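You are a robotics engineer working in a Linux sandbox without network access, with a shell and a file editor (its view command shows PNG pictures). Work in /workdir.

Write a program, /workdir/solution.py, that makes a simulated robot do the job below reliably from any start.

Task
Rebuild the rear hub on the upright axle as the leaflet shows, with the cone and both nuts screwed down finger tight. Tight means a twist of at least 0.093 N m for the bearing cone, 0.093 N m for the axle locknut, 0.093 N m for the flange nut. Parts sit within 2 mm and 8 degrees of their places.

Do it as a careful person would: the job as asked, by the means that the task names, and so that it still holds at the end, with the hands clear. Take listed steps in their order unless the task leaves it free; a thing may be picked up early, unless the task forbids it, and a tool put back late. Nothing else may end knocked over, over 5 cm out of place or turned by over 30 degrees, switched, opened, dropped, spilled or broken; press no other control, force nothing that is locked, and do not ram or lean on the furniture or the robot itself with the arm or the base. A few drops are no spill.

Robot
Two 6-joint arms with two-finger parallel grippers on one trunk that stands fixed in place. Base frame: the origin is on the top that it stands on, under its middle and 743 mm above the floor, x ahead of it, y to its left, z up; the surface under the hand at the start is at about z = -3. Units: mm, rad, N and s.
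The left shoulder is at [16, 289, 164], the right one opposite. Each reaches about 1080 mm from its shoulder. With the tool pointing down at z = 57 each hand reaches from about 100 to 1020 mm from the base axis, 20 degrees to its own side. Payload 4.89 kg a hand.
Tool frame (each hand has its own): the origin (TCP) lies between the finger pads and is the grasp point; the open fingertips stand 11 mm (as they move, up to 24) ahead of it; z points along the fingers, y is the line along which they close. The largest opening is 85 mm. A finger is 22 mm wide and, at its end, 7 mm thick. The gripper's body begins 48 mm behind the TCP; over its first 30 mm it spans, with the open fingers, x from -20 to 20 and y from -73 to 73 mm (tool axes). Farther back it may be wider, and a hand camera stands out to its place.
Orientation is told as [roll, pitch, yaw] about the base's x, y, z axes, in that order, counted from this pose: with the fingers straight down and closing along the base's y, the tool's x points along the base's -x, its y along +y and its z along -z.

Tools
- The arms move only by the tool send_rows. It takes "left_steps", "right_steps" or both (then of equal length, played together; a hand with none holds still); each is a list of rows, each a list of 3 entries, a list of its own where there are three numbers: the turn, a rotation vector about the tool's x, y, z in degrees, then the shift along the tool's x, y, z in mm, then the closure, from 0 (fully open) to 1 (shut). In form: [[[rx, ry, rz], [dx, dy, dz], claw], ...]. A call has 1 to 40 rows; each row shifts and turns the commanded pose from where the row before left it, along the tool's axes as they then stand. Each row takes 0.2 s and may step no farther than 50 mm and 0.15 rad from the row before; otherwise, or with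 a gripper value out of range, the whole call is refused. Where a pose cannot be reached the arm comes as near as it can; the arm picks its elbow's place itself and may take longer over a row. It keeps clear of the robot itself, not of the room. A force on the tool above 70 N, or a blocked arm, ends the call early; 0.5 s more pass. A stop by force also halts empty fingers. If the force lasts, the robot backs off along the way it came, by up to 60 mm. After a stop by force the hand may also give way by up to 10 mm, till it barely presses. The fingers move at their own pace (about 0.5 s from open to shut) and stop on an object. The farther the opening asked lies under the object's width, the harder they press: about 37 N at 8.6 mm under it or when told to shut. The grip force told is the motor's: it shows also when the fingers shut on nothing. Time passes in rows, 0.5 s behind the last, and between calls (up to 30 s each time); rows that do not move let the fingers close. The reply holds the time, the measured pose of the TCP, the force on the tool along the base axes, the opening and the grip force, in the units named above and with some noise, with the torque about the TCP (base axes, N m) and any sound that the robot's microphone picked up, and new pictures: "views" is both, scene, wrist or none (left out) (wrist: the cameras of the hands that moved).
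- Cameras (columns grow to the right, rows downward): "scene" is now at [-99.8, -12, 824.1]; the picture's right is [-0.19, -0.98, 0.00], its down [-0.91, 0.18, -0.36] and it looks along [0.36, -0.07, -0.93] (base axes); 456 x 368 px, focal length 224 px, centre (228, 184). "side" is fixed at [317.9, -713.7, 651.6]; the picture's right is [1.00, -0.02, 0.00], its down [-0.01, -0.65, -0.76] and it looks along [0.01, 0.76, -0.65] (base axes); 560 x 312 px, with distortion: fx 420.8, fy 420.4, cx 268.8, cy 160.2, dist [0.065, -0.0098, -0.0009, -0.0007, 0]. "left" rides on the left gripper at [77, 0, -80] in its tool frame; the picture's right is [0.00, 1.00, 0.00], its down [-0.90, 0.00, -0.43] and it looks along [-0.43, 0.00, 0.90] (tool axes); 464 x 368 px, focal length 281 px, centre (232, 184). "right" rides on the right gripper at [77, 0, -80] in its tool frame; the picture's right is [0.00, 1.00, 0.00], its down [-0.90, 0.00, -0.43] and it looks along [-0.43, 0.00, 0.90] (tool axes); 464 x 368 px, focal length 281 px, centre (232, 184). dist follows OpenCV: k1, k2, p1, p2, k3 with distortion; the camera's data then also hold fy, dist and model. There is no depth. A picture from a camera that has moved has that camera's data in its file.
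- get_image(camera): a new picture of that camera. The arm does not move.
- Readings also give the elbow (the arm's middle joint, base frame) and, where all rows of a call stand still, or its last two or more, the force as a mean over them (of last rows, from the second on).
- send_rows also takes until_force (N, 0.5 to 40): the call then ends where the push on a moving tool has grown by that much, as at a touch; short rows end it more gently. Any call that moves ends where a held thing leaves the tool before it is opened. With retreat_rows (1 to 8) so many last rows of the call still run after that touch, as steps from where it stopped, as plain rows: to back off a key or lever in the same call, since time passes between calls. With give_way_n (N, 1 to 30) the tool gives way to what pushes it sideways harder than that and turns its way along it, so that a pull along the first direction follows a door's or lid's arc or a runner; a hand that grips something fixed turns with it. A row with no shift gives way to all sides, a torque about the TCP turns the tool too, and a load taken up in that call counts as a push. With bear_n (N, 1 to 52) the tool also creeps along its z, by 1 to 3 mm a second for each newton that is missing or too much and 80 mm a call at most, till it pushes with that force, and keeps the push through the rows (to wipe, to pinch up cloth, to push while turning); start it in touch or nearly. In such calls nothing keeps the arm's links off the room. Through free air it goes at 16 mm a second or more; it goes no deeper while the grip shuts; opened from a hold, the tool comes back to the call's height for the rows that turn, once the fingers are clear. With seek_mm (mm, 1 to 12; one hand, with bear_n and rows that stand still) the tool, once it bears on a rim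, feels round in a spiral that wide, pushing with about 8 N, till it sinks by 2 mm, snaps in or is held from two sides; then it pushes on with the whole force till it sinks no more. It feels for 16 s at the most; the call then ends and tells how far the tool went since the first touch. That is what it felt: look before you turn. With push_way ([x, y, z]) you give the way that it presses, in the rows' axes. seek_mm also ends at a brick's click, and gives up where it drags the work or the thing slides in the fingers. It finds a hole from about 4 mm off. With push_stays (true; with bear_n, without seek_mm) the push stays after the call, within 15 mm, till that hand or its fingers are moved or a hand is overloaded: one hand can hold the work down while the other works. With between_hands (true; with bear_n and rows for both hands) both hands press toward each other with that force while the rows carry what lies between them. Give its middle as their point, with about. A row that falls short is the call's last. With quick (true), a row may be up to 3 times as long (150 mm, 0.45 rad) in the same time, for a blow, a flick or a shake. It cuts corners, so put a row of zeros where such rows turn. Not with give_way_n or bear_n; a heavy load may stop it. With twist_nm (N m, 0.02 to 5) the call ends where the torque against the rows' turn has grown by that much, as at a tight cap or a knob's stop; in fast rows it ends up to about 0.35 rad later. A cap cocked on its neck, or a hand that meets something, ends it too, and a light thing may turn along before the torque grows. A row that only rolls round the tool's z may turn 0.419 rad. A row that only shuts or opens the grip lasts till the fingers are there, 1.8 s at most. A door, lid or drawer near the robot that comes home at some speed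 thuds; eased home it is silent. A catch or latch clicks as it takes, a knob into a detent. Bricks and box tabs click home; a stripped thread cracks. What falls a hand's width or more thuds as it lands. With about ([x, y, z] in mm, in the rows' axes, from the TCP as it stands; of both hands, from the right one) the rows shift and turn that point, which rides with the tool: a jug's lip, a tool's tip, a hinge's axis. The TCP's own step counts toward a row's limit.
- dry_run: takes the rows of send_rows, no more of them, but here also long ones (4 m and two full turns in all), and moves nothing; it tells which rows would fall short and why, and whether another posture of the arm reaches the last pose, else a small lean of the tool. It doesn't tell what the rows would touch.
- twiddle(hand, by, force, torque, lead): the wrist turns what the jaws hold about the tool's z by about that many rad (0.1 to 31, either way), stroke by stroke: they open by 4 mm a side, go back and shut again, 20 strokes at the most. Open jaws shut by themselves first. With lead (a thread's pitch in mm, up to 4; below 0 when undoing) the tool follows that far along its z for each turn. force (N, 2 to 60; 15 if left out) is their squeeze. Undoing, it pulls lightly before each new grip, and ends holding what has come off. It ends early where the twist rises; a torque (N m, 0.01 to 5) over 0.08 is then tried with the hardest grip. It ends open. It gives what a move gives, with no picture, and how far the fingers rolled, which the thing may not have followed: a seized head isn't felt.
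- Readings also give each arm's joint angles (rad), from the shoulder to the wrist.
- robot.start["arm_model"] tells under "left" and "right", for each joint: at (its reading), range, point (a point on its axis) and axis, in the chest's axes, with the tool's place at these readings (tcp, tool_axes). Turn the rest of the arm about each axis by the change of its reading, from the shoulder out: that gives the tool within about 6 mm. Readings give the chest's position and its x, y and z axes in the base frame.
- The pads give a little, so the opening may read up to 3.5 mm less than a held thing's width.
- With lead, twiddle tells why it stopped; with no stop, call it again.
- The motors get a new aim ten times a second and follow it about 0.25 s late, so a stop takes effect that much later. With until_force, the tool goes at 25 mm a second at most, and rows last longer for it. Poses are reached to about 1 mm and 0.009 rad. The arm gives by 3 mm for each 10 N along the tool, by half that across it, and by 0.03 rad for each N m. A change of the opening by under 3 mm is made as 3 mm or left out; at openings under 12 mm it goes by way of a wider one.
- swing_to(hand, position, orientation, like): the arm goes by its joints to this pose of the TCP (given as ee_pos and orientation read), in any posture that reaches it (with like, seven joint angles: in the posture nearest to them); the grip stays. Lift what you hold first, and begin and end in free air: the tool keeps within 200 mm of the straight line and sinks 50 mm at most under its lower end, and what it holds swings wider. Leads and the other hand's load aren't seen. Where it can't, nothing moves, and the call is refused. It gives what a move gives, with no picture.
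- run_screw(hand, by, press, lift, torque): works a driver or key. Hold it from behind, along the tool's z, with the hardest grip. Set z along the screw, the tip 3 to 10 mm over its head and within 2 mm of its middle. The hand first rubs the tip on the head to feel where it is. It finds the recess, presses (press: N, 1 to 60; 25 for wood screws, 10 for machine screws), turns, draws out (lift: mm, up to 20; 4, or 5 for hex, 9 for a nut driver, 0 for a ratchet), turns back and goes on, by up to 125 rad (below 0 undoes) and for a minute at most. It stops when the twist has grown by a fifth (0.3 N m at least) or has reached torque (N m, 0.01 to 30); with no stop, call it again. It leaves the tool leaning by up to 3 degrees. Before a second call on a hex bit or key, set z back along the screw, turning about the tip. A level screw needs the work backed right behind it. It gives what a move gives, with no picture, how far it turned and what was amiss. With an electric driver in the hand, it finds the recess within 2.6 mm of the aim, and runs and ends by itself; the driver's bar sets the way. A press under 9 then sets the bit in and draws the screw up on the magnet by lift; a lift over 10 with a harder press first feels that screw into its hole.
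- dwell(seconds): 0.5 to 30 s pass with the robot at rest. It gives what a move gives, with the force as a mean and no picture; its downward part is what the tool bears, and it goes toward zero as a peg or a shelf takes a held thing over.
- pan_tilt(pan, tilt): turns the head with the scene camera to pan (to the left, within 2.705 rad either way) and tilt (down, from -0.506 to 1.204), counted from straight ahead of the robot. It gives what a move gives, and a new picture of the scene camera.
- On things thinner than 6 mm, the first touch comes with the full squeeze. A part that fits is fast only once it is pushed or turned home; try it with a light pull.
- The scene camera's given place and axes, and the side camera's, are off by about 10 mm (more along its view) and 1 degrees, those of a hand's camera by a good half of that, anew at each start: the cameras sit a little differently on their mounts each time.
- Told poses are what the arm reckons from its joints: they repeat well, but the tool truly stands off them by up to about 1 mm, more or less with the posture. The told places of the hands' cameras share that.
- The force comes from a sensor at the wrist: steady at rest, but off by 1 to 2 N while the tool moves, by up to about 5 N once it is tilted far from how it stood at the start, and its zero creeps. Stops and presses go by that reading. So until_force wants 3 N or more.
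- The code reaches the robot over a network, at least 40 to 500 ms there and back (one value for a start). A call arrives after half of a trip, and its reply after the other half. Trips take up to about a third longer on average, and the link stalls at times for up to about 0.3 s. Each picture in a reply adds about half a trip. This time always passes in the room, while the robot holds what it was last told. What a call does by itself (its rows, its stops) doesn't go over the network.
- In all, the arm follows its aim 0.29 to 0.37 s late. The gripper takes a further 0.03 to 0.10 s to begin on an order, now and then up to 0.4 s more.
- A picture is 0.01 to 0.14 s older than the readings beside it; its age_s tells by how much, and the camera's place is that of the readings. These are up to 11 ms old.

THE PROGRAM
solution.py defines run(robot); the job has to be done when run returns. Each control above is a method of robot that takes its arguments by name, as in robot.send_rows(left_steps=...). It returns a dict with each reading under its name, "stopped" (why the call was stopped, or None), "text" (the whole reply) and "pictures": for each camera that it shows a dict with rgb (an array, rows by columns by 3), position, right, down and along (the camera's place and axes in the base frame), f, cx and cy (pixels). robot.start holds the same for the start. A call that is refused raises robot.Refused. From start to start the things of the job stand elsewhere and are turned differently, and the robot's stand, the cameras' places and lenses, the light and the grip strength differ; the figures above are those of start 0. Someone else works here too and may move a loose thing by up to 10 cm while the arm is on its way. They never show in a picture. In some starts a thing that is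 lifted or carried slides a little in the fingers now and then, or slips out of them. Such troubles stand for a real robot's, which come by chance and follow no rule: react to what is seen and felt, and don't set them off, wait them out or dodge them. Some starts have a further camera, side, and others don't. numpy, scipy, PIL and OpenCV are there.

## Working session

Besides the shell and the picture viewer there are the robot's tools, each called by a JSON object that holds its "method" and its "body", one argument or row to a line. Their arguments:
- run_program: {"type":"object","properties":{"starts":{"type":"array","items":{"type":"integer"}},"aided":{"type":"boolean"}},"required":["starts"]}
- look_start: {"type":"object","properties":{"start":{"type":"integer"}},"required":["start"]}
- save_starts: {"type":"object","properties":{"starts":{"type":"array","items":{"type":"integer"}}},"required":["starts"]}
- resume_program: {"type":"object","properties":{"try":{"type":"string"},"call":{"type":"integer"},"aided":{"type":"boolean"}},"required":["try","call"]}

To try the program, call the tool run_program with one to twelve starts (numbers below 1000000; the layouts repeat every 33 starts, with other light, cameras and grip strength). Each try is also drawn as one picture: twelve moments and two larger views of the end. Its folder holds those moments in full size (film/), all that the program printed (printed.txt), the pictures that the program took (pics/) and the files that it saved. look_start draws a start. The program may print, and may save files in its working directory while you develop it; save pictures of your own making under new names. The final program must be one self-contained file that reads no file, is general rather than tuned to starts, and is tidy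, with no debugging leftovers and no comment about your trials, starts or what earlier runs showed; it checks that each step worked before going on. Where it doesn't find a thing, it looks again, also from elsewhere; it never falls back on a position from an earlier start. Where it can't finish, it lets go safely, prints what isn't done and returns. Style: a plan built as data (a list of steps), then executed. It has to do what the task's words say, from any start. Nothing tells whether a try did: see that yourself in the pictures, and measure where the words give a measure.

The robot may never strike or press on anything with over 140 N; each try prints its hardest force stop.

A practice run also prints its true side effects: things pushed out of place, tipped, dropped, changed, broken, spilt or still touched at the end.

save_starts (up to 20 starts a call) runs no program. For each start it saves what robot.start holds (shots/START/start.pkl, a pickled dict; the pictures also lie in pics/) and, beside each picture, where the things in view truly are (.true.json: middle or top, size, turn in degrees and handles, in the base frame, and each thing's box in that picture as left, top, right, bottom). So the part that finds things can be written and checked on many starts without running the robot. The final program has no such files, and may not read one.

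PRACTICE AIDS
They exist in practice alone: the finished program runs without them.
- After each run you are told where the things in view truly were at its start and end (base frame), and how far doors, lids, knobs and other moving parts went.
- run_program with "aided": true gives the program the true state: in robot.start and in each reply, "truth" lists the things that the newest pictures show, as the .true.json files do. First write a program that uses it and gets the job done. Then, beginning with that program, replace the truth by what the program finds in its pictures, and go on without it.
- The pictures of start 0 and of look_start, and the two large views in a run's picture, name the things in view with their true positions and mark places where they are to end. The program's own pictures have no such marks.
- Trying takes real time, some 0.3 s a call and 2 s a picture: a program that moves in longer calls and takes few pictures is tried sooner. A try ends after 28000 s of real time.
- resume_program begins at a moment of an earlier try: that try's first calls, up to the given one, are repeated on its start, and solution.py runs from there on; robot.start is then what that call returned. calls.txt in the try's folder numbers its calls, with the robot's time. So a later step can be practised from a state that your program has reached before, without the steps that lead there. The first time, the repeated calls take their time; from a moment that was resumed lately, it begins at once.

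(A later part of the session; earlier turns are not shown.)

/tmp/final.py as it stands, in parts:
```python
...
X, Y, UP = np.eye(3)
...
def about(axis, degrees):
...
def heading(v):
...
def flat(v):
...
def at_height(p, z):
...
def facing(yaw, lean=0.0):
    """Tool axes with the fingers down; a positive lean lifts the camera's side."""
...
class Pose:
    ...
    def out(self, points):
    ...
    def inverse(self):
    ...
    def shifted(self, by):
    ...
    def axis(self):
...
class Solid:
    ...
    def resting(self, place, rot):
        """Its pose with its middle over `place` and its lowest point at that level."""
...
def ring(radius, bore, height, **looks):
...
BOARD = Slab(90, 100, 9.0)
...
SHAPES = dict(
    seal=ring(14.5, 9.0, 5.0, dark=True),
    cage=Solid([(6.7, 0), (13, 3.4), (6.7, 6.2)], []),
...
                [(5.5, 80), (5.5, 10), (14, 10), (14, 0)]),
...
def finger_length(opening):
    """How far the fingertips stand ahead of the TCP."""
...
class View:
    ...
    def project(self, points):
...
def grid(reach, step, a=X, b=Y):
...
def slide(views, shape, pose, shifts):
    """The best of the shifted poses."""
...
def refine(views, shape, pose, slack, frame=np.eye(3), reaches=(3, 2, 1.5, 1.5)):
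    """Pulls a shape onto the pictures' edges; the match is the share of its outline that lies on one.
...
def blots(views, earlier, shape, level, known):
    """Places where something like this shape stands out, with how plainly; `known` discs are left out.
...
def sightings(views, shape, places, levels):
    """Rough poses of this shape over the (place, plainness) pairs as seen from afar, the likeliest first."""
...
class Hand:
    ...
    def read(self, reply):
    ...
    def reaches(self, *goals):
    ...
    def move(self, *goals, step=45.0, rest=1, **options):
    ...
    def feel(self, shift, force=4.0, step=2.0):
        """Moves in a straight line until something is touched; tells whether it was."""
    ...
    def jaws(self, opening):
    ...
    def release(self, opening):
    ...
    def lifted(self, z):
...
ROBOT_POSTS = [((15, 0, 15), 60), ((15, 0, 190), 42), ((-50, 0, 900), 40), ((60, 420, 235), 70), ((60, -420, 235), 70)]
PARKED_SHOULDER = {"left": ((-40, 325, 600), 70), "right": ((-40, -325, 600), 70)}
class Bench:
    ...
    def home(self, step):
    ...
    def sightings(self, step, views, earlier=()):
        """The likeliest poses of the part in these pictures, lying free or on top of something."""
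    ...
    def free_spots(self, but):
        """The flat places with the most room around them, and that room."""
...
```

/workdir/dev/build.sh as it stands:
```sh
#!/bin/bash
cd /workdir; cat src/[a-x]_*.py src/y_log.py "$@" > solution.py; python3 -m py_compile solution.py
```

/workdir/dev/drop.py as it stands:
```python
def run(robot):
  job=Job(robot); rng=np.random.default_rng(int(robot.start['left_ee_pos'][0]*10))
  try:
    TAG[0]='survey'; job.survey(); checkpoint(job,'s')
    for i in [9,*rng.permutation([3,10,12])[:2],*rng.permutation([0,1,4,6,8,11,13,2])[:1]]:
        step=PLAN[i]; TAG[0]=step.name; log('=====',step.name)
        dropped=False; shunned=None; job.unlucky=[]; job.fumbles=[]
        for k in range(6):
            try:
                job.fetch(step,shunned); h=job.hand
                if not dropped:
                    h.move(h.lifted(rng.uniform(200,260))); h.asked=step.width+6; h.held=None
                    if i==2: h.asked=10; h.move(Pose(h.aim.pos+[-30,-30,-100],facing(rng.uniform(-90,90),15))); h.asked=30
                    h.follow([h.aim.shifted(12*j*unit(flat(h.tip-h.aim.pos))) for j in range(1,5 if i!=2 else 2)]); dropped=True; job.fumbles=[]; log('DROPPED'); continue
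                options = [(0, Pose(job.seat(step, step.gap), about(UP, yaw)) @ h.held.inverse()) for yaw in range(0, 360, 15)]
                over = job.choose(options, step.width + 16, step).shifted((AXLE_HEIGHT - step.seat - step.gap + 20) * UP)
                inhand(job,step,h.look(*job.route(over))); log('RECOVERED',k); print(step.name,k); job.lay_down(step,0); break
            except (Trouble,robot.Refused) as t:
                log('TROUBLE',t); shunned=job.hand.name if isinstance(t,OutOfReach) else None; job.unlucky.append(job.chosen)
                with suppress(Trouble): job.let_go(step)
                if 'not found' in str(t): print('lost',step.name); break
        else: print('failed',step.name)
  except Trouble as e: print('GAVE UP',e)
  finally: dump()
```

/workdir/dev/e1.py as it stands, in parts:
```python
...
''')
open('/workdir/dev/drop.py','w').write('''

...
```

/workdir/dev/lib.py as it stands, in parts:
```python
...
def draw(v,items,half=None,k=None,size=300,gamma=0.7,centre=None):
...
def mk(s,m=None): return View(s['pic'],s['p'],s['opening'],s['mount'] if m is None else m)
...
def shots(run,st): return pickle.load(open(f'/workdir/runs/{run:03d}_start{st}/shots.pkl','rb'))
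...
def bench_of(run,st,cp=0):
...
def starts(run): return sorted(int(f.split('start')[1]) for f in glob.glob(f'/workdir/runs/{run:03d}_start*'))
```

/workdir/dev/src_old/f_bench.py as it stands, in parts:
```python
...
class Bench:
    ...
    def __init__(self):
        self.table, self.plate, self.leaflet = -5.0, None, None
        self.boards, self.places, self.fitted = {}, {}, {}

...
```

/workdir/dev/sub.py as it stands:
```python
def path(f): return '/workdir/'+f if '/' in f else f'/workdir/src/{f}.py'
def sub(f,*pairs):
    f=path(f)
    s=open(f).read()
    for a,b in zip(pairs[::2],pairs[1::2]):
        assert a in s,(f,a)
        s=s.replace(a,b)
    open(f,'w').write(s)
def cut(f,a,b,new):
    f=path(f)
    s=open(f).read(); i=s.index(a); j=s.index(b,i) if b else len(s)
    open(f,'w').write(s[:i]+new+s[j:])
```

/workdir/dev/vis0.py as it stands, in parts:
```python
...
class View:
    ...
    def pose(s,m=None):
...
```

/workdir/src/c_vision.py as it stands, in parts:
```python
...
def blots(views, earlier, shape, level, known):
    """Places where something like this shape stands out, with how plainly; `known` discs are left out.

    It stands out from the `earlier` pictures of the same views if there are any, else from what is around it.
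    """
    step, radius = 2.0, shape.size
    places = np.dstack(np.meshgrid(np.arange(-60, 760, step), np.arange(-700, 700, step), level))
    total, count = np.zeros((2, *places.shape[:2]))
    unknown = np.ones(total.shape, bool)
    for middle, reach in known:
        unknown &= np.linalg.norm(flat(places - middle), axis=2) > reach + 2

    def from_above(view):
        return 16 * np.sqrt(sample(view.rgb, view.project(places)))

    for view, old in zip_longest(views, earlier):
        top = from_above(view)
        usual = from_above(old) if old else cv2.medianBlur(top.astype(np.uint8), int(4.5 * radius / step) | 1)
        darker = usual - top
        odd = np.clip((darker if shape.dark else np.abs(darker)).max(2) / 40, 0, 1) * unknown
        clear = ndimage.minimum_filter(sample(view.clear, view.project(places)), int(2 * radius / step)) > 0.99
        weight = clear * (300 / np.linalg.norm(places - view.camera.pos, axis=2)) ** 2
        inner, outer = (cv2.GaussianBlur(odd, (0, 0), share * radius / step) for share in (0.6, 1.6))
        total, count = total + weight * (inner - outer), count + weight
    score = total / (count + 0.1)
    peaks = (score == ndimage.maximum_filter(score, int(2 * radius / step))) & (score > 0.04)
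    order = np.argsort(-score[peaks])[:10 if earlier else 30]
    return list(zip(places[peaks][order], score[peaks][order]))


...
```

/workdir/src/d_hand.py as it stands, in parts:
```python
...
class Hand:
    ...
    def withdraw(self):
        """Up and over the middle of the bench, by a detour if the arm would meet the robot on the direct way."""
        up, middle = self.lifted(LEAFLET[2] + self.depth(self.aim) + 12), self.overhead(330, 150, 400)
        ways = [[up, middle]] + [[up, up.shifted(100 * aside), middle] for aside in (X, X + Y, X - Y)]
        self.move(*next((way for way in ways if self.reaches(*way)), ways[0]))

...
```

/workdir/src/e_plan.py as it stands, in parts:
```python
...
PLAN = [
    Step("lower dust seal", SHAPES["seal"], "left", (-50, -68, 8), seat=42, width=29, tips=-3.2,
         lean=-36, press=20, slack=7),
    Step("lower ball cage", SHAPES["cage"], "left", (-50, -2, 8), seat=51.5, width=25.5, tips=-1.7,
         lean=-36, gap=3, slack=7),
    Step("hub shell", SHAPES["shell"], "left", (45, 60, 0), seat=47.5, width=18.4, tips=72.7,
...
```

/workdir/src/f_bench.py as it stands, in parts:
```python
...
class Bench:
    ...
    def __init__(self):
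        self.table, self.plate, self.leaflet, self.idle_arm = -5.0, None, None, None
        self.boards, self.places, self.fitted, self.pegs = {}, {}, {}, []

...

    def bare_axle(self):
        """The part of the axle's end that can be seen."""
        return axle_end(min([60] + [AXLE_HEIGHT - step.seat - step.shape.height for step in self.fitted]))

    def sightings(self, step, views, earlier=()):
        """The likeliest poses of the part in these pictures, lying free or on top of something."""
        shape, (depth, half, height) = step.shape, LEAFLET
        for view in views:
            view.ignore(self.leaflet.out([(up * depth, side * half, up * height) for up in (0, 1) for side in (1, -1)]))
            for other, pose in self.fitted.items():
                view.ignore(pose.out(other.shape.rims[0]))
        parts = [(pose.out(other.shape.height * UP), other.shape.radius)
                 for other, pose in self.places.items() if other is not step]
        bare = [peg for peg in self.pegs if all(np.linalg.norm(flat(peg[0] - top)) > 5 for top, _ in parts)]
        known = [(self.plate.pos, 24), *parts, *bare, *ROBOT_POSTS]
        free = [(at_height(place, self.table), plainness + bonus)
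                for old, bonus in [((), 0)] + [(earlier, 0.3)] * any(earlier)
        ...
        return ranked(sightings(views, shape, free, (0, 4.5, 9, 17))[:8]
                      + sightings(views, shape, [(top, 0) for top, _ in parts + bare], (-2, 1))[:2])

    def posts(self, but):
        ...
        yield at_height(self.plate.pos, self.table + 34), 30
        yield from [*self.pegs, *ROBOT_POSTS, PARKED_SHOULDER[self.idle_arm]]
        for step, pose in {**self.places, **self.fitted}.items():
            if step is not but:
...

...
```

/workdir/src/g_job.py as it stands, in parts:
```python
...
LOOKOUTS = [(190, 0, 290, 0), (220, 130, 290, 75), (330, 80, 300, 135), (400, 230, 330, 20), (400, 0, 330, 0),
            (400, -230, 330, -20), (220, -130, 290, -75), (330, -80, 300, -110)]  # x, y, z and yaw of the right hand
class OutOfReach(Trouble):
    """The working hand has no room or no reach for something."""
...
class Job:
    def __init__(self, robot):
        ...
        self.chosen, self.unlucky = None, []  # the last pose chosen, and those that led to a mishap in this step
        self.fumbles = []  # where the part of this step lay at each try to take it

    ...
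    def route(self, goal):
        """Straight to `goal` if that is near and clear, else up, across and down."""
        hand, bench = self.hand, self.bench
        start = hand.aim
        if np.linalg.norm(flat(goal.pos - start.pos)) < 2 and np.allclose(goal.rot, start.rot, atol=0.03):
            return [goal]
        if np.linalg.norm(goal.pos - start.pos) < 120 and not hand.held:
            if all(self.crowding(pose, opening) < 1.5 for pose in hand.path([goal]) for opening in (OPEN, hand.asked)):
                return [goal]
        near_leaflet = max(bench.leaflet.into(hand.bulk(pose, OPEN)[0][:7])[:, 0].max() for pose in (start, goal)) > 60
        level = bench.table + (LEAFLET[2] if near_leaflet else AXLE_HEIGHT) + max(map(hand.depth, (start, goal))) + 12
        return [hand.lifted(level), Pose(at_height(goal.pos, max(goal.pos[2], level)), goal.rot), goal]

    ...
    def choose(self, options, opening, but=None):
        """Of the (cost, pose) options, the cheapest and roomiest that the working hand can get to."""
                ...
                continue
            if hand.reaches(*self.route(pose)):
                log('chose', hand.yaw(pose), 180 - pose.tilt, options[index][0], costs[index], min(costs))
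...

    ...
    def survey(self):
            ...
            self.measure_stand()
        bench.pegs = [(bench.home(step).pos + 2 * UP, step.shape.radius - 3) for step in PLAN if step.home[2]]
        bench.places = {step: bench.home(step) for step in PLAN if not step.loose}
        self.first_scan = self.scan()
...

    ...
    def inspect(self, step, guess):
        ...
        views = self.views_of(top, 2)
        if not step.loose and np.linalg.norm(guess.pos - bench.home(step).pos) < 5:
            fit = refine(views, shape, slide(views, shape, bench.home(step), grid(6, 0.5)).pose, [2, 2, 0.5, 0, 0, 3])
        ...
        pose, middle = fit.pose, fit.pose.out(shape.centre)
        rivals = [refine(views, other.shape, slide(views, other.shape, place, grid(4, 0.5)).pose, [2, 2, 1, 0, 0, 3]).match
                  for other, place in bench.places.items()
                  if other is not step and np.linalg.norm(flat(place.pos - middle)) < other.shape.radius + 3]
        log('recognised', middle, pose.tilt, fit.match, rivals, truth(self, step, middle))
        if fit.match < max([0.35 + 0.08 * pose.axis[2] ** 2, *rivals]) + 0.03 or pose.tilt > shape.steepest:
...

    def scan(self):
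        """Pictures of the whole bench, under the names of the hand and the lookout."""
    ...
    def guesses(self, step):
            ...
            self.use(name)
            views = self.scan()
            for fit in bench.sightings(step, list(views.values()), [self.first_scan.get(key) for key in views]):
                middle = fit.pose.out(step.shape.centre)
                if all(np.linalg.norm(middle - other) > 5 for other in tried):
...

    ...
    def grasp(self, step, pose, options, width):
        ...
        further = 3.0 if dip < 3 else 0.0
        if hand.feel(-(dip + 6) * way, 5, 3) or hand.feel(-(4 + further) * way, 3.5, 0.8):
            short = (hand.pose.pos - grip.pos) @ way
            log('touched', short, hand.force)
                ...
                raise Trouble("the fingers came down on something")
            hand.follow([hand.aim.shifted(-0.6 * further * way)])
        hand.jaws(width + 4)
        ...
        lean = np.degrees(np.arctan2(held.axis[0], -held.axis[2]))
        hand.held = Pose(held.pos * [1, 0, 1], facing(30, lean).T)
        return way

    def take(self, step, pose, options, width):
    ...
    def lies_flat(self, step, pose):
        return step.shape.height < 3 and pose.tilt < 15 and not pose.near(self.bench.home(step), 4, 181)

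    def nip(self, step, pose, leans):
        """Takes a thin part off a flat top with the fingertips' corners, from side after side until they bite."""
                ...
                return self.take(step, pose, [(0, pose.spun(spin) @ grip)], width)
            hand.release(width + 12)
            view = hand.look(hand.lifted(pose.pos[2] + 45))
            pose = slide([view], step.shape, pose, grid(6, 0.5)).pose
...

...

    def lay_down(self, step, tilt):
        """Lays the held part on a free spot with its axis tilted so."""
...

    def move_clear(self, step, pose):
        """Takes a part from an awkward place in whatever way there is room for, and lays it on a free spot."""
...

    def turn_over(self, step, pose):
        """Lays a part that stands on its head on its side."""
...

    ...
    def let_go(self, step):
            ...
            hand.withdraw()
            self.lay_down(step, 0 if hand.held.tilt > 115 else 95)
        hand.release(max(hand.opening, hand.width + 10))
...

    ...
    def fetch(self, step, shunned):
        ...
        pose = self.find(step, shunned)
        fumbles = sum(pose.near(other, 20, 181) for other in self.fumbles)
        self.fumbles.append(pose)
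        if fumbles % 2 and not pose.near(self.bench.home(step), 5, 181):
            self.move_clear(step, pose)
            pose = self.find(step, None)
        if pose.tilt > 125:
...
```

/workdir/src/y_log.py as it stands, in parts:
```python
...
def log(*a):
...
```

```bash
cd /workdir && cat dev/lib.py | head -70; sed -n '1,133p' src/b_shapes.py | sed -n '20,133p'
```

```text
import glob,pickle,sys,time
from mont import mont
exec(''.join(open(f).read() for f in sorted(glob.glob('/workdir/src/[a-x]_*.py'))))
np.set_printoptions(precision=2,suppress=True,linewidth=200)
def draw(v,items,half=None,k=None,size=300,gamma=0.7,centre=None):
    sh,po=items[0]
    c=v.project(po.out(sh.centre)) if centre is None else v.project(centre)
    if half is None: half=int(np.abs(v.trace(sh,po)[1]-c).max()*1.3+4)
    k=size/(2*half)
    M=np.array([[-k,0,k*c[0]+size/2],[0,-k,k*c[1]+size/2]])
    im=cv2.warpAffine(v.rgb,M,(size,size),flags=cv2.INTER_CUBIC)
    im=(255*(np.clip(im,0,255)/255)**gamma).astype(np.uint8)
    for (sh,po),col in zip(items,[(0,255,255),(255,0,255),(255,255,0)]*9):
        for p in v.trace(sh,po)[1]@M[:,:2].T+M[:,2]: cv2.circle(im,(int(round(p[0])),int(round(p[1]))),1,col,-1)
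    return im
def rundir(n): return glob.glob(f'/workdir/runs/{n:03d}_*')[0]
def load(n): return pickle.load(open(rundir(n)+'/shots.pkl','rb'))
def mk(s,m=None): return View(s['pic'],s['p'],s['opening'],s['mount'] if m is None else m)
def bright(im): return (255*(im/255.)**0.7).astype(np.uint8)

def shots(run,st): return pickle.load(open(f'/workdir/runs/{run:03d}_start{st}/shots.pkl','rb'))

ST=[0,7,8,9,11,13,15,16,22,26,27,28]
def group(run,st,name):
    S=[s for s in shots(run,st) if s['tag']==name]
    if not S: return None,None
    return [mk(s) for s in S[-3:]],[t for t in S[-1]['truth'] if t['name']==name][0]

def bench_of(run,st,cp=0):
    b=Bench(); d=pickle.load(open(f'/workdir/runs/{run:03d}_start{st}/cp_{cp}.pkl','rb'))
    P={k:Pose(*v) for k,v in d['poses'].items()}
    b.plate,b.leaflet=P.pop('plate'),P.pop('leaflet'); b.boards=P; b.table=d['table']; b.idle_arm='left'
    b.pegs=[(b.home(step).pos + 2 * UP, step.shape.radius - 3) for step in PLAN if step.home[2]]
    b.places={PLAN[i]:Pose(*v) for i,v in d['places'].items()}; b.fitted={PLAN[i]:Pose(*v) for i,v in d['fitted'].items()}
    return b
def starts(run): return sorted(int(f.split('start')[1]) for f in glob.glob(f'/workdir/runs/{run:03d}_start*'))
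    """The top of a rectangular plate, whose edges are eased by a millimetre."""

    def __init__(self, half_x, half_y, height):
        self.half, self.height = np.array([half_x, half_y]), height
        corners = [(half_x * i, half_y * j, -1) for i, j in ((1, 1), (-1, 1), (-1, -1), (1, -1))]
        super().__init__(list(zip(corners, corners[1:] + corners[:1])), 30)


class Solid:
    """A turned part, given by its section: (radius, height) up the outside, then down the bore.

    Radii equal to `flats` are half the width across a hexagon.
    """

    def __init__(self, outside, bore, flats=None, dark=False):
        self.outside, self.flats, self.dark = np.array(outside, float), flats, dark
        self.section = np.array(outside + bore, float)
        self.radius, self.height = self.outside.max(0)
        self.centre, self.size = UP * self.height / 2, max(self.radius, (self.radius + self.height / 2) / 2)
        # The most that it can be tilted at rest: a flat ring falls over and is the same on both faces.
        self.steepest = 45 if self.height < self.radius / 2 else 180
        self.filled = np.zeros((int(self.height * 5) + 4, int(self.radius * 5) + 4), np.uint8)
        cv2.fillPoly(self.filled, [np.round(self.section * 5 + [0, 1]).astype(np.int32)], 1)
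        self.filled = cv2.erode(self.filled, np.ones((3, 3)))
        ways = unit(self.section - np.roll(self.section, 1, 0))
        sharp = (ways * np.roll(ways, -1, 0)).sum(1) < 0.95
        rims = [self.rim(r, h) for r, h in self.section[sharp] if r > 0]
        self.rims = [np.vstack(column) for column in zip(*rims)]

    def half_height(self, rot):
        """How far it reaches below its middle when turned so."""
        radii, heights = self.outside.T
        return float(np.max(radii * np.hypot(*rot[:2, 2]) - (heights - self.height / 2) * rot[2, 2]))

    def resting(self, place, rot):
        """Its pose with its middle over `place` and its lowest point at that level."""
        return Pose(place + self.half_height(rot) * UP - rot @ self.centre, rot)

    def flipped(self, pose):
        return pose @ Pose(self.height * UP, about(Y, 180))

    def rim(self, radius, height):
        count = 6 * int(np.clip(radius * 0.8, 4, 10))
        angle = (np.arange(count) + 0.5) * 2 * np.pi / count
        normal = np.round(angle * 3 / np.pi) * np.pi / 3 if radius == self.flats else angle
        reach = radius / np.cos(angle - normal)
        return (np.c_[reach * np.cos(angle), reach * np.sin(angle), np.full(count, height)],
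                np.c_[-np.sin(normal), np.cos(normal), np.zeros(count)])

    def flanks(self, eye):
        """The lines along which the outer walls turn away from the eye."""
        away, bearing = max(np.hypot(eye[0], eye[1]), 1e-6), np.arctan2(eye[1], eye[0])
        for (r0, h0), (r1, h1) in zip(self.outside, self.outside[1:]):
            if h1 - h0 < 2.5:
                continue
            cosine = (r0 + (r1 - r0) * (eye[2] - h0) / (h1 - h0)) / away
            if abs(cosine) >= 1:
                continue
            count = int(min((h1 - h0) * away / np.linalg.norm(eye), 30)) + 1
            for angle in bearing + np.arccos(cosine) * np.array([1, -1]):
                scale = 1.0
                if r0 == r1 == self.flats:
                    angle, scale = (np.floor(angle * 3 / np.pi) + 0.5) * np.pi / 3, 2 / np.sqrt(3)
                out = scale * np.array([np.cos(angle), np.sin(angle), 0])
                a, b = r0 * out + h0 * UP, r1 * out + h1 * UP
                yield a + (np.arange(count)[:, None] + 0.5) / count * (b - a), np.tile(unit(b - a), (count, 1))

    def hides(self, points, eye):
        reach = np.geomspace(0.3, 2 * self.radius + self.height, 24 + int(1.5 * self.size))
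        ray = points[:, None] + unit(eye - points)[:, None] * reach[:, None]
        row = np.clip(np.round(ray[..., 2] * 5 + 1), 0, self.filled.shape[0] - 1).astype(int)
        col = np.clip(np.round(np.hypot(ray[..., 0], ray[..., 1]) * 5), 0, self.filled.shape[1] - 1).astype(int)
        return self.filled[row, col].any(1)

    def outline(self, eye):
        points, tangents = (np.vstack(column) for column in zip(self.rims, *self.flanks(eye)))
        seen = ~self.hides(points, eye)
        return points[seen], tangents[seen]


def ring(radius, bore, height, **looks):
    return Solid([(radius, 0), (radius, height)], [(bore, height), (bore, 0)], **looks)


def axle_end(length):
    return Solid([(4.75, 0), (4.75, length - 0.7), (4.05, length)], [(0, length), (0, 0)])


BOARD = Slab(90, 100, 9.0)
PLATE = Slab(60, 70, 16.0)
LEAFLET = (134.0, 210.0, 266.0)  # how far its top leans back, half its width, its height
AXLE_HEIGHT = 201.0
TIP_EDGES = [edge for s in (1, -1) for edge in (
    [(8, 44 * s, 11), (8, 50 * s, 11)], [(7, 42.8 * s, 11), (-6, 42.8 * s, 11)])]
FINGERTIPS = Wire(TIP_EDGES, 10)
PADS = Wire(TIP_EDGES + [[(-11, 42.8 * s, 5), (-11, 42.8 * s, -16)] for s in (1, -1)], 6)

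SHAPES = dict(
    seal=ring(14.5, 9.0, 5.0, dark=True),
    cage=Solid([(6.7, 0), (13, 3.4), (6.7, 6.2)], []),
    shell=Solid([(21, 0), (22.4, 1.5), (22.4, 12), (29.1, 12), (29.1, 15), (19.5, 15), (16, 26), (16, 49), (20, 62),
                 (29.1, 62), (29.1, 65), (22.4, 65), (22.4, 70.3), (9.5, 70.3), (9.5, 80)],
                [(5.5, 80), (5.5, 10), (14, 10), (14, 0)]),
    shim=ring(18.5, 10.0, 1.8),
    freehub=Solid([(18.7, 0), (18.7, 1.4), (17, 1.4), (17, 33.4), (16.1, 35.7)],
                  [(13.6, 35.7), (13.6, 27.8), (5.5, 27.8), (5.5, 10), (9.7, 10), (9.7, 0)]),
    cone=Solid([(6.5, 0), (6.5, 3.2), (9.8, 3.2), (8.5, 4.2), (8.5, 17)], [(5, 17), (5, 0)], dark=True),
    spacer=ring(7.5, 5.3, 8.0),
    washer=ring(8.5, 5.0, 1.8),
    locknut=ring(8.5, 4.8, 6.0, flats=8.5),
    serrated=ring(11.5, 5.0, 2.5),
    flange=Solid([(10, 0), (10, 1.6), (7.5, 2.2), (7.5, 11)], [(4.8, 11), (4.8, 0)], flats=7.5),
)
```

```bash
cd /workdir && for f in runs/0[012][0-9]_*/log.txt runs/03[012]_*/log.txt; do awk -v f=$f '/^=====/{s=$2" "$3" "$4} /^   #/{ if ($0 ~ /held thing left/) print substr(f,6,12), s, "from", p, "to", $5,$6,$7,$8,$9; p=$5" "$6" "$7" "$8" "$9}' $f; done 2>/dev/null | cut -c1-140 | head -40
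```

```text
015_start5/l first thin washer from [ 267.7 -260. 39. ] to [ 267.6 -260. 40.4] F
024_start22/ freehub body  from [275.46 -7.27 151.59] -0.0  to [413.8 274.9 151.6] F [-0.2
024_start22/ bearing cone  from [255.55 -7.11 170.35] -0.0  to [ 157.6 -144.6 256.2] F
027_start16/ axle locknut  from [282.58 9.54 207.65] -0.0  to [241.8 -92.4 245.3] F [-0.9
027_start2/l first thin washer from [267.1 -47. 219.9] F [ to [267. -48.8 214.7] F [
030_start103 freehub body  from [319.57 67.81 155.8 ] -0.0 to [207.6 163.2 153.3] F [-0.1
030_start106 lower ball cage from [312.37 23.51 73.87] -15.0  to [300.4 151.8 243.7] F [
030_start106 upper ball cage from [318.25 22.18 176.92] -0.0  to [345.8 -84.5 243.6] F [-0.2
030_start109 upper ball cage from [310.63 -46.19 171.92] -0.0  to [ 375. -168.5 233.3] F
031_start131 flange nut  from [273.49 -40.14 217.5 ] -0.0 to [265.2 -53.8 245.2] F [-0.4
032_start134 flange nut  from [ 148.6 -312.7 45.5] F to [ 148.4 -312.5 60.7] F
032_start134 hub shell  from [262.67 -44.17 144.58] -30.0  to [290.1 151.2 240.8] F [-0.2
032_start135 hub shell  from [365.01 224.7 68.09] 140.0  to [373.3 232.5 106.7] F [
032_start146 wide shim  from [435.7 -1.56 29.92] 20.0  to [435.5 -1.9 195.2] F [-1.5
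032_start146 hub shell  from [388.5 313.9 118.2] F [ to [388.3 314.2 224.4] F [
```

```bash
cd /workdir/dev && cat > e11.py <<'EOF'
from lib import *
S=[s for s in shots(37,154) if s['tag']=='second thin washer']
for i,s in enumerate(S[:20]): print(i,s['hand'],s['p'],s['t'])
b=bench_of(37,154,'s')
ims=[]
for s in S[3:14]:
    v=mk(s); ims.append(draw(v,[(SHAPES['washer'],Pose(np.array([240,-201,3.])))],half=50,centre=np.array([235,-205,5.])))
ims.append(np.zeros_like(ims[0]))
cv2.imwrite('/tmp/a.png',np.vstack([np.hstack(ims[i:i+4]) for i in (0,4,8)])[...,::-1])
EOF
python3 e11.py
```

```text
0 left [ 247.1 -284.6   62.6] 419.9
1 left [ 246.8 -284.2   62.7] 425.1
2 left [ 246.9 -287.4   47.8] 430.2
3 left [ 247.3 -287.2   64. ] 446.5
4 left [ 247.4 -287.2   63.8] 451.5
5 left [ 247.7 -287.1   63.8] 459.8
6 right [190.7  -0.7 290. ] 479.6
7 right [220.1 129.6 289.9] 484.7
8 right [330.   79.9 299.7] 489.4
9 right [399.7 230.5 329.9] 496.0
10 right [398.9  -0.  330. ] 500.0
11 right [ 399.7 -229.8  329.5] 503.9
12 right [ 220.2 -129.6  289.7] 508.3
13 right [330.  -80.1 300.4] 511.9
14 left [169.6 -59.   45.8] 534.9
15 left [170.1 -59.3  46.1] 540.0
16 left [169.8 -59.4  46.1] 547.2
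17 left [ 273.7 -155.1   68.1] 560.8
18 left [ 273.9 -155.2   67.9] 565.8
19 left [ 274.  -155.5   67.6] 574.0
```

View /tmp/a.png

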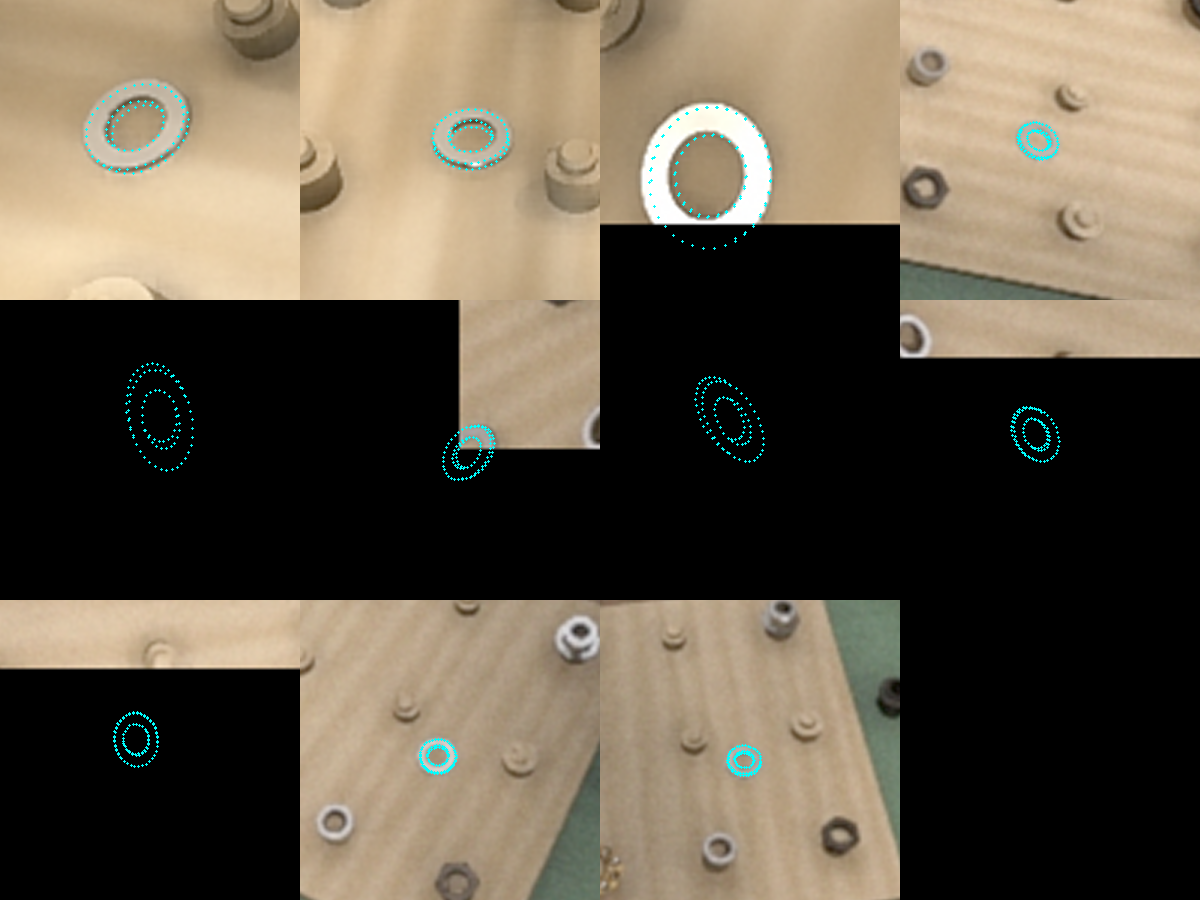

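```bash
cd /workdir/dev && cat > e11.py <<'EOF'
from lib import *
A=shots(37,154)
S=[s for s in A if s['tag']=='second thin washer']
b=bench_of(37,154,'s')
V=[mk(s) for s in S[6:14]]; E=[mk(s) for s in [s for s in A if s['tag']=='survey'][-8:]]
step=PLAN[10]; sh=step.shape
for i in (9,10,12): b.places.pop(PLAN[i])
T=np.array([240,-201,3.])
for old in ((),E):
    B=blots(V,old,sh,b.table+5+sh.height/2,[(p.pos,s.shape.radius) for s,p in b.places.items()]+b.pegs)
    print([(i,p,round(float(s),2)) for i,(p,s) in enumerate(B) if np.linalg.norm(flat(p-T))<15], len(B), B[-1][1])
for f in b.sightings(step,V,E): print(f.pose.pos,f.pose.tilt,f.match)
print([(f.pose.pos,f.match) for f in sightings(V,sh,[(at_height(T,b.table),0)],(0,4.5,9,17))])
EOF
python3 e11.py; ls -t | head; head -40 e10.py
```

```text
[] 30 0.24750650982158637
[] 10 0.16654347769434333
[170.15 -60.    -6.26] 0.0 1.0565460168283305
[170.72 -60.    -6.26] 0.0 0.9630514118080201
[171.01  27.58  -3.64] 18.000000000000007 0.7672845620984057
[ 274.43 -155.58   13.36] 18.000000000000007 0.6790582966256301
[ 307.87 -298.68   13.99] 0.0 0.6607553044954936
[235.7  148.26  13.74] 0.0 0.659808365503947
[171.57  28.15  -3.64] 18.000000000000007 0.6355796841611951
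[ 248.42 -289.31   -3.64] 18.000000000000007 0.6085615555554239
[ 306.72 -311.86   -3.64] 18.000000000000007 0.6069126530025493
[ 262.   -223.31   -3.64] 18.000000000000007 0.501223573782986
[(array([ 240.  , -202.56,    0.86]), 0.5829651633898417)]
e11.py
drop.py
thin.py
final.py
d.sh
e1.py
t1.py
lib.py
tr.sh
sub.py

def run(robot):
  try:
    job=Job(robot); T={t['name']:t for t in robot.start['truth']}
    for name,idx in (('right',(2,4)),('left',(6,))):
        TAG[0]='survey'; job.use(name); h=job.hand
        if name=='left':
            TAG[0]='scan'
            for x,y,z in ((400,230,330),(400,-230,330),(190,-190,290),(190,0,290),(190,170,290)):
                try: h.look(*job.route(job.choose([(0,Pose(np.array([x,y,z],float),facing(yaw))) for yaw in (0,30,-30)],OPEN)))
                except Trouble as e: log('no scan',x,y,e)
        for i in idx:
            step=PLAN[i]
            for again in range(2):
                for s in LOG:
                    for t in s['truth']: T[t['name']]=t
                for st in (PLAN[2],PLAN[4],PLAN[6]):
                    if st.name in T: job.bench.places[st]=Pose(np.array(T[st.name]['centre'])-st.shape.centre)
                c=np.array(T[step.name]['centre'])
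                if again and np.linalg.norm(c-old)<5: break
                old=c; TAG[0]=step.name; log('=====',step.name,c); views=[]
                try:
                    for _ in range(3): views.append(job.view_of(c+step.shape.height/2*UP,views))
                except Trouble as e: print('trouble',e)
  finally: dump()
```

```bash
cd /workdir/dev && cat > reg.py <<'EOF'
from lib import *
NAMES={s:next(n for n in ('dust seal','ball cage','thin washer',s.name) if n in s.name) for s in PLAN}
def islook(s): 
    for i,(x,y,z,_) in enumerate(LOOKOUTS):
        if s['hand']=='right' and np.linalg.norm(s['p']-[x,y,z])<4: return i
def cases():
  for run in (30,31,32,37):
    for st in starts(run):
        try: A=shots(run,st); b=bench_of(run,st,'s' if run!=30 else 0)
        except Exception: continue
        first={islook(s):s for s in A if s['tag']=='survey' and islook(s) is not None}
        seen=set()
        for i,s in enumerate(A):
            if s['tag']!='survey' and islook(s)==0 and s['tag'] not in seen:
                seen.add(s['tag']); G=[g for g in A[i:i+8] if islook(g) is not None]
                step=[p for p in PLAN if p.name==s['tag']][0]
                T={(t['name'],tuple(t['centre'])) for g in G for t in g['truth']}
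                b=bench_of(run,st,'s' if run!=30 else 0)
                for p in list(b.places):
                    c=b.places[p].out(p.shape.centre)
                    m=[t for t in T if t[0]==NAMES[p] and np.linalg.norm(t[1]-c)<8]
                    if m and p is not step: T-=set(m)
                    else: del b.places[p]
                C=[np.array(t[1]) for t in T if t[0]==NAMES[step] and t[1][2]<40]
                if C: yield run,st,step,b,G,[first.get(islook(g)) for g in G],C
if __name__=='__main__':
  for run,st,step,b,G,E,C in cases():
    t=time.time(); F=b.sightings(step,[mk(g) for g in G],[mk(e) if e else None for e in E])
    print(run,st,step.name,[[(i,round(f.match,2)) for i,f in enumerate(F) if np.linalg.norm(flat(f.pose.out(step.shape.centre)-c))<7][:1] for c in C],round(time.time()-t),flush=True)
EOF
python3 reg.py | sed 's/np.float64//g' > /tmp/r0.txt; python3 - <<'EOF'
import sys; sys.path.insert(0,'/workdir/dev')
from sub import *
sub('c_vision',"""        odd = np.clip((darker if shape.dark else np.abs(darker)).max(2) / 40, 0, 1) * unknown
""","""        bluer = 2 * (darker[..., :1] - darker[..., 2:])
        odd = np.clip((darker if shape.dark else np.abs(np.dstack([darker, bluer]))).max(2) / 40, 0, 1) * unknown
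""","[:10 if earlier else 30]","[:20 if earlier else 30]")
EOF
python3 reg.py | sed 's/np.float64//g' > /tmp/r1.txt; paste /tmp/r0.txt <(sed 's/.*\[\[/[[/' /tmp/r1.txt)
```

```text
30 103 bearing cone [[(0, (0.73))]] 6	[[(0, (0.73))]] 7
30 105 freehub body [[(0, (0.97))]] 16	[[(0, (0.99))]] 17
30 106 lower ball cage [[(0, (0.68))]] 3	[[(0, (0.69))]] 3
30 106 bearing cone [[(0, 0.59)]] 6	[[(0, 0.59)]] 7
30 109 upper ball cage [[(0, (0.72))]] 3	[[(0, (0.73))]] 3
30 111 bearing cone [[(0, (0.67))]] 6	[[(0, (0.67))]] 7
30 119 bearing cone [[]] 6	[[]] 6
31 122 lower ball cage [[(2, (0.62))]] 3	[[(2, (0.63))]] 3
31 123 hub shell [[(0, (0.53))]] 32	[[(0, (0.52))]] 30
31 123 bearing cone [[(0, (0.91))]] 6	[[(0, (0.91))]] 7
31 123 lower dust seal [[(0, (1.06))]] 3	[[(0, (1.06))]] 4
31 124 axle locknut [[(0, (1.01))]] 5	[[(0, (1.01))]] 5
31 128 bearing cone [[(0, (0.68))]] 6	[[(0, (0.68))]] 6
31 129 hub shell [[(1, (0.3))]] 27	[[(1, (0.29))]] 27
31 131 flange nut [[]] 6	[[]] 7
32 133 first thin washer [[(1, (1.03))]] 2	[[(1, (1.08))]] 2
32 135 freehub body [[(0, (0.93))]] 13	[[(0, (0.94))]] 15
32 135 hub shell [[(0, (0.59))]] 24	[[(0, (0.6))]] 26
32 140 first thin washer [[(0, (0.93))]] 2	[[(0, (0.99))]] 2
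32 143 bearing cone [[(0, (0.88))]] 5	[[(0, (0.88))]] 5
32 143 flange nut [[(3, (0.65))]] 6	[[(3, (0.65))]] 6
32 143 hub shell [[(0, (0.59))]] 29	[[(0, (0.59))]] 28
32 146 wide shim [[(0, (1.12))]] 4	[[(0, (1.12))]] 4
37 150 first thin washer [[(0, (0.92))]] 2	[[(0, (0.99))]] 2
37 150 second thin washer [[], [(0, (1.08))]] 2	[[(1, (1.01))], [(0, (1.1))]] 3
37 151 first thin washer [[(0, (0.98))]] 2	[[(0, (1.03))]] 3
37 151 second thin washer [[(2, (0.92))], [(5, (0.86))]] 2	[[(3, (0.97))], [(2, (0.99))]] 3
37 151 serrated washer [[(0, (0.85))]] 3	[[(0, (1.0))]] 3
37 152 first thin washer [[(0, (0.88))]] 2	[[(0, (0.89))]] 3
37 152 serrated washer [[(0, (0.76))]] 3	[[(0, (0.92))]] 3
37 152 second thin washer [[], [(3, (0.85))]] 3	[[(0, (0.94))], []] 3
37 152 lower dust seal [[(0, (0.97))], [(1, (0.89))]] 3	[[(2, (0.89))], [(0, (1.09))]] 4
37 153 first thin washer [[(0, (1.07))]] 2	[[(0, (1.14))]] 3
37 153 second thin washer [[(1, (0.97))], [(2, (0.96))]] 2	[[(0, (1.12))], [(3, (0.96))]] 3
37 153 serrated washer [[(0, (0.96))]] 3	[[(0, (0.99))]] 3
37 153 axle spacer [[(0, (1.08))]] 5	[[(0, (1.09))]] 5
37 154 first thin washer [[(0, (1.06))]] 2	[[(0, (1.11))]] 3
37 154 second thin washer [[(0, (1.06))], []] 2	[[(0, (1.1))], [(2, (0.85))]] 3
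37 155 first thin washer [[(0, (1.01))]] 2	[[(0, (1.03))]] 3
37 155 wide shim [[(0, (0.88))]] 4	[[(0, (0.93))]] 5
37 155 bearing cone [[(1, (0.68))]] 6	[[(2, (0.68))]] 7
```

```bash
cd /workdir && python3 - <<'EOF'
import sys; sys.path.insert(0,'/workdir/dev')
from sub import *
# pegs and boards
sub('f_bench',"self.boards, self.places, self.fitted, self.pegs = {}, {}, {}, []","self.boards, self.places, self.fitted = {}, {}, {}",
'''    def bare_axle(self):''','''    def at_home(self, step, pose):
        return not step.loose and pose.near(self.home(step), 5, 181)

    def pegs(self):
        """Shoulder and radius of each peg."""
        return [(self.home(step).pos, 0.7 * step.shape.radius) for step in PLAN
                if step.home[2] and step.board in self.boards]

    def follow_boards(self, views):
        """Notes where the boards and the parts on their pegs are now, in case they have been pushed."""
        on_pegs = [step for step, pose in self.places.items() if self.at_home(step, pose)]
        for name, pose in self.boards.items():
            near = sorted(views, key=lambda view: np.linalg.norm(view.project(pose.pos) - view.middle))[:3]
            fit = refine(near, BOARD, slide(near, BOARD, pose, grid(24, 1.5)).pose, [3, 3, 0, 0, 0, 3])
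            log('board', fit.pose.pos - pose.pos, fit.pose.yaw - pose.yaw, fit.match)
            if fit.match > 0.4 and not fit.pose.near(pose, 2.5, 1.5):
                self.boards[name] = fit.pose
        self.places.update({step: self.home(step) for step in on_pegs})

    def things_at(self, place, but):
        """Shape and pose of each known thing that takes up this place."""
        things = [(step.shape, pose) for step, pose in self.places.items() if step is not but]
        things += [(ring(radius, 0, PEG), Pose(shoulder - PEG * UP)) for shoulder, radius in self.pegs()]
        return [(shape, pose) for shape, pose in things if np.linalg.norm(flat(pose.pos - place)) < 1.3 * shape.radius]

    def bare_axle(self):''',
"bare = [peg for peg in self.pegs if","bare = [peg for peg in self.pegs() if",
"        yield from [*self.pegs, *ROBOT_POSTS, PARKED_SHOULDER[self.idle_arm]]\n","        yield from ((shoulder + 2 * UP, radius) for shoulder, radius in self.pegs())\n        yield from [*ROBOT_POSTS, PARKED_SHOULDER[self.idle_arm]]\n",
"for top, _ in parts + bare], (-2, 1))","for top, _ in parts + bare], (-2, 0.5, 3))")
sub('b_shapes',"AXLE_HEIGHT = 201.0\n","AXLE_HEIGHT, PEG = 201.0, 8.0\n")
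import re
s=open('src/e_plan.py').read(); s=re.sub(r', 8\), seat',', PEG), seat',s); open('src/e_plan.py','w').write(s)
sub('y_log',"    b.pegs=[(b.home(step).pos + 2 * UP, step.shape.radius - 3) for step in PLAN if step.home[2]]\n","")
sub('dev/lib.py',"    b.pegs=[(b.home(step).pos + 2 * UP, step.shape.radius - 3) for step in PLAN if step.home[2]]\n","")
sub('g_job',"        bench.pegs = [(bench.home(step).pos + 2 * UP, step.shape.radius - 3) for step in PLAN if step.home[2]]\n","",
"if not step.loose and np.linalg.norm(guess.pos - bench.home(step).pos) < 5:","if bench.at_home(step, guess):",
'''        rivals = [refine(views, other.shape, slide(views, other.shape, place, grid(4, 0.5)).pose, [2, 2, 1, 0, 0, 3]).match
                  for other, place in bench.places.items()
                  if other is not step and np.linalg.norm(flat(place.pos - middle)) < other.shape.radius + 3]
''','''        rivals = [refine(views, other, slide(views, other, place, grid(4, 0.5)).pose, [2, 2, 1, 0, 0, 3]).match
                  for other, place in bench.things_at(middle, step)]
''',
'''            views = self.scan()
''','''            views = self.scan()
            bench.follow_boards(views.values())
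''',
"and pose.tilt < 15 and not pose.near(self.bench.home(step), 4, 181)","and pose.tilt < 15 and not self.bench.at_home(step, pose)",
'''        fumbles = sum(pose.near(other, 20, 181) for other in self.fumbles)
        self.fumbles.append(pose)
        if fumbles % 2 and not pose.near(self.bench.home(step), 5, 181):
''','''        fumbles = sum(hand is self.hand and pose.near(other, 20, 181) for hand, other in self.fumbles)
        self.fumbles.append((self.hand, pose))
        if fumbles % 2 and (fumbles > 1 or not self.bench.at_home(step, pose)):
''',
"self.fumbles = []  # where the part of this step lay at each try to take it","self.fumbles = []  # the hand and the part's pose at each try to take it in this step",
"if hand.reaches(*self.route(pose)):","if hand.reaches(*self.high_road(pose)):",
'''        """Straight to `goal` if that is near and clear, else up, across and down."""
        hand, bench = self.hand, self.bench
        start = hand.aim
''','''        """Straight to `goal` if that is near and clear."""
        hand, start = self.hand, self.hand.aim
''',
'''                return [goal]
        near_leaflet''','''                return [goal]
        return self.high_road(goal)

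    def high_road(self, goal):
        """Up, across and down."""
        hand, bench, start = self.hand, self.bench, self.hand.aim
        near_leaflet''',
'''        if hand.feel(-(dip + 6) * way, 5, 3) or hand.feel(-(4 + further) * way, 3.5, 0.8):
''','''        touched = hand.feel(-(dip + 6) * way, 5, 3)
        if further:
            hand.jaws(width + 4)
        if touched or hand.feel(-(4 + further) * way, 3.5, 0.8):
''',
"-0.6 * further * way","-0.3 * further * way",
'''        hand.held = Pose(held.pos * [1, 0, 1], facing(30, lean).T)
''','''        hand.held = held if abs(held.axis[1]) > 0.7 else Pose(held.pos * [1, 0, 1], facing(30, lean).T)
''',
'''            hand.release(width + 12)
            view = hand.look''','''            hand.move(hand.lifted(pose.pos[2] + 32), step=6)
            hand.release(width + 12)
            view = hand.look''',
"self.lay_down(step, 0 if hand.held.tilt > 115 else 95)","self.lay_down(step, 0 if hand.held.tilt > 115 else None)")
cut('g_job',"    def lay_down","    def turn_over",'''    def lay_down(self, step, tilt=None):
        """Lays the held part on a free spot with its axis tilted so, or else as it is held."""
        hand, shape = self.hand, step.shape
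        opening = max(2 * shape.radius, hand.width) + 12
        rots = ([hand.aim.rot @ hand.held.rot] if tilt is None
                else [about(Y, sign * tilt) @ about(UP, -30) for sign in (1, -1)])
        options = [(np.linalg.norm(spot - hand.aim.pos) / 500 - room / 4,
                    shape.resting(spot + 12 * UP, about(UP, yaw) @ rot) @ hand.held.inverse())
                   for (spot, room), yaw, rot in product(self.bench.free_spots(step), range(0, 360, 20), rots)]
        hand.move(*self.route(self.choose(options, opening, step)))
        hand.feel(-18 * UP, 3.5, 1)
        self.bench.places[step] = hand.pose @ hand.held
        hand.release(opening)
        hand.move(hand.aim.shifted(70 * UP))

    def take_anyhow(self, step, pose):
        """Takes a part in whatever way there is room for: across, or by its ends if it is lying."""
        shape, lying = step.shape, 45 < pose.tilt < 135
        if self.lies_flat(step, pose):
            return self.nip(step, pose, [10, -10, 25, -25])
        middle = pose.out(shape.centre) + (0 if lying else max(shape.height / 2 - 3, 0)) * UP
        rots = [facing(heading(pose.axis) + yaw, lean) for yaw, lean in product(range(0, 360, 15), (0, 20, -20))]
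        widths = [(0, step.waist[0] if step.waist and lying else step.width), (90, shape.height)]
        for angle, width in widths[:2 if lying and not step.waist else 1]:
            askew = [abs(np.degrees(np.arcsin(min(1, abs(rot[:, 1] @ pose.axis)))) - angle) for rot in rots]
            options = [(off / 7 + 6 * abs(rot[2, 0]) + abs(across) / 4 - under / 2,
                        Pose(middle - rot @ (across, 0, finger_length(width) - under), rot))
                       for (off, rot), under, across in product(zip(askew, rots), (5, 3, 1), (0, -5, 5)) if off < 18]
            with suppress(OutOfReach):
                return self.take(step, pose, options, width)
        raise OutOfReach(f"the {self.hand.name} hand has no room to take it")

''')
sub('g_job',"            self.move_clear(step, pose)\n","            self.take_anyhow(step, pose)\n            self.lay_down(step)\n")
sub('d_hand',"        ways = [[up, middle]] + [[up, up.shifted(100 * aside), middle] for aside in (X, X + Y, X - Y)]\n",
"        ways = [[up, middle], *([up, up.shifted(100 * aside), middle] for aside in (X, X + Y, X - Y)),\n                [Pose(up.pos, facing(self.yaw(up))), middle]]\n",
"by a detour if the arm would meet the robot on the direct way","by a detour if the arm cannot go the direct way")
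sub('dev/drop.py',"[9,*rng.permutation([3,10,12])[:2],*rng.permutation([0,1,4,6,8,11,13,2])[:1]]","[9,6,*rng.permutation([0,1,4,4,8,11,12,13,13,2])[:2]]","for k in range(6)","for k in range(8)")
EOF
cd dev; cat > e11.py <<'EOF'
from reg import *
import lib
lib.log=lambda *a: print(*a)
for run,st,step,b,G,E,C in cases():
    if run==37 and st in (151,152,154): print(st,step.name); b.follow_boards([mk(g) for g in G])
EOF
python3 e11.py
```

```text
151 first thin washer
board [ 0.17 -0.03  0.  ] 0.09475052745894397 0.9772758491958323
board [-0.08 -0.11  0.  ] 0.06700817527055891 0.8374852512510387
151 second thin washer
board [ 12.94 -10.29   0.  ] -2.243727437971327 0.9877056597807147
board [-0.01 -0.19  0.  ] 0.06225722679243573 0.8551141344952724
151 serrated washer
board [ 12.59 -10.41   0.  ] -2.1560064078114376 0.9846393321619414
board [-0.09 -0.22  0.  ] 0.0387804355511725 0.857523526517234
152 first thin washer
board [ 1.21 -1.76  0.  ] -0.1324116657382235 0.932922068544553
board [-0.14 -0.13  0.  ] 0.0022839855400293985 0.8383460768758773
152 serrated washer
board [  2.18 -17.11   0.  ] -0.4200654329073177 0.9142834985166528
board [-0.   -0.08  0.  ] -0.0017873010449132032 0.8347094962467472
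152 second thin washer
board [  2.15 -16.92   0.  ] -0.42608985549250944 0.9343088155527942
board [-0.05 -0.08  0.  ] 0.009418266325709634 0.8278373464607165
152 lower dust seal
board [  2.11 -16.39   0.  ] -0.4469010268099971 0.9414499933876694
board [-0.07 -0.14  0.  ] 0.022939523459068134 0.8383816310480942
154 first thin washer
board [-0.01  0.04  0.  ] 0.10414306257682249 0.9567825597746388
board [ 0.61 -0.21  0.  ] 0.0703938303215983 0.8391876617382443
154 second thin washer
board [ 1.85 -2.95  0.  ] -1.188770910838878 0.9523037648218636
board [ 0.77 -0.27  0.  ] 0.057403293529016075 0.8449900076843774
```

```bash
cd /workdir && dev/build.sh dev/drop.py
```

```text
(no output)
```

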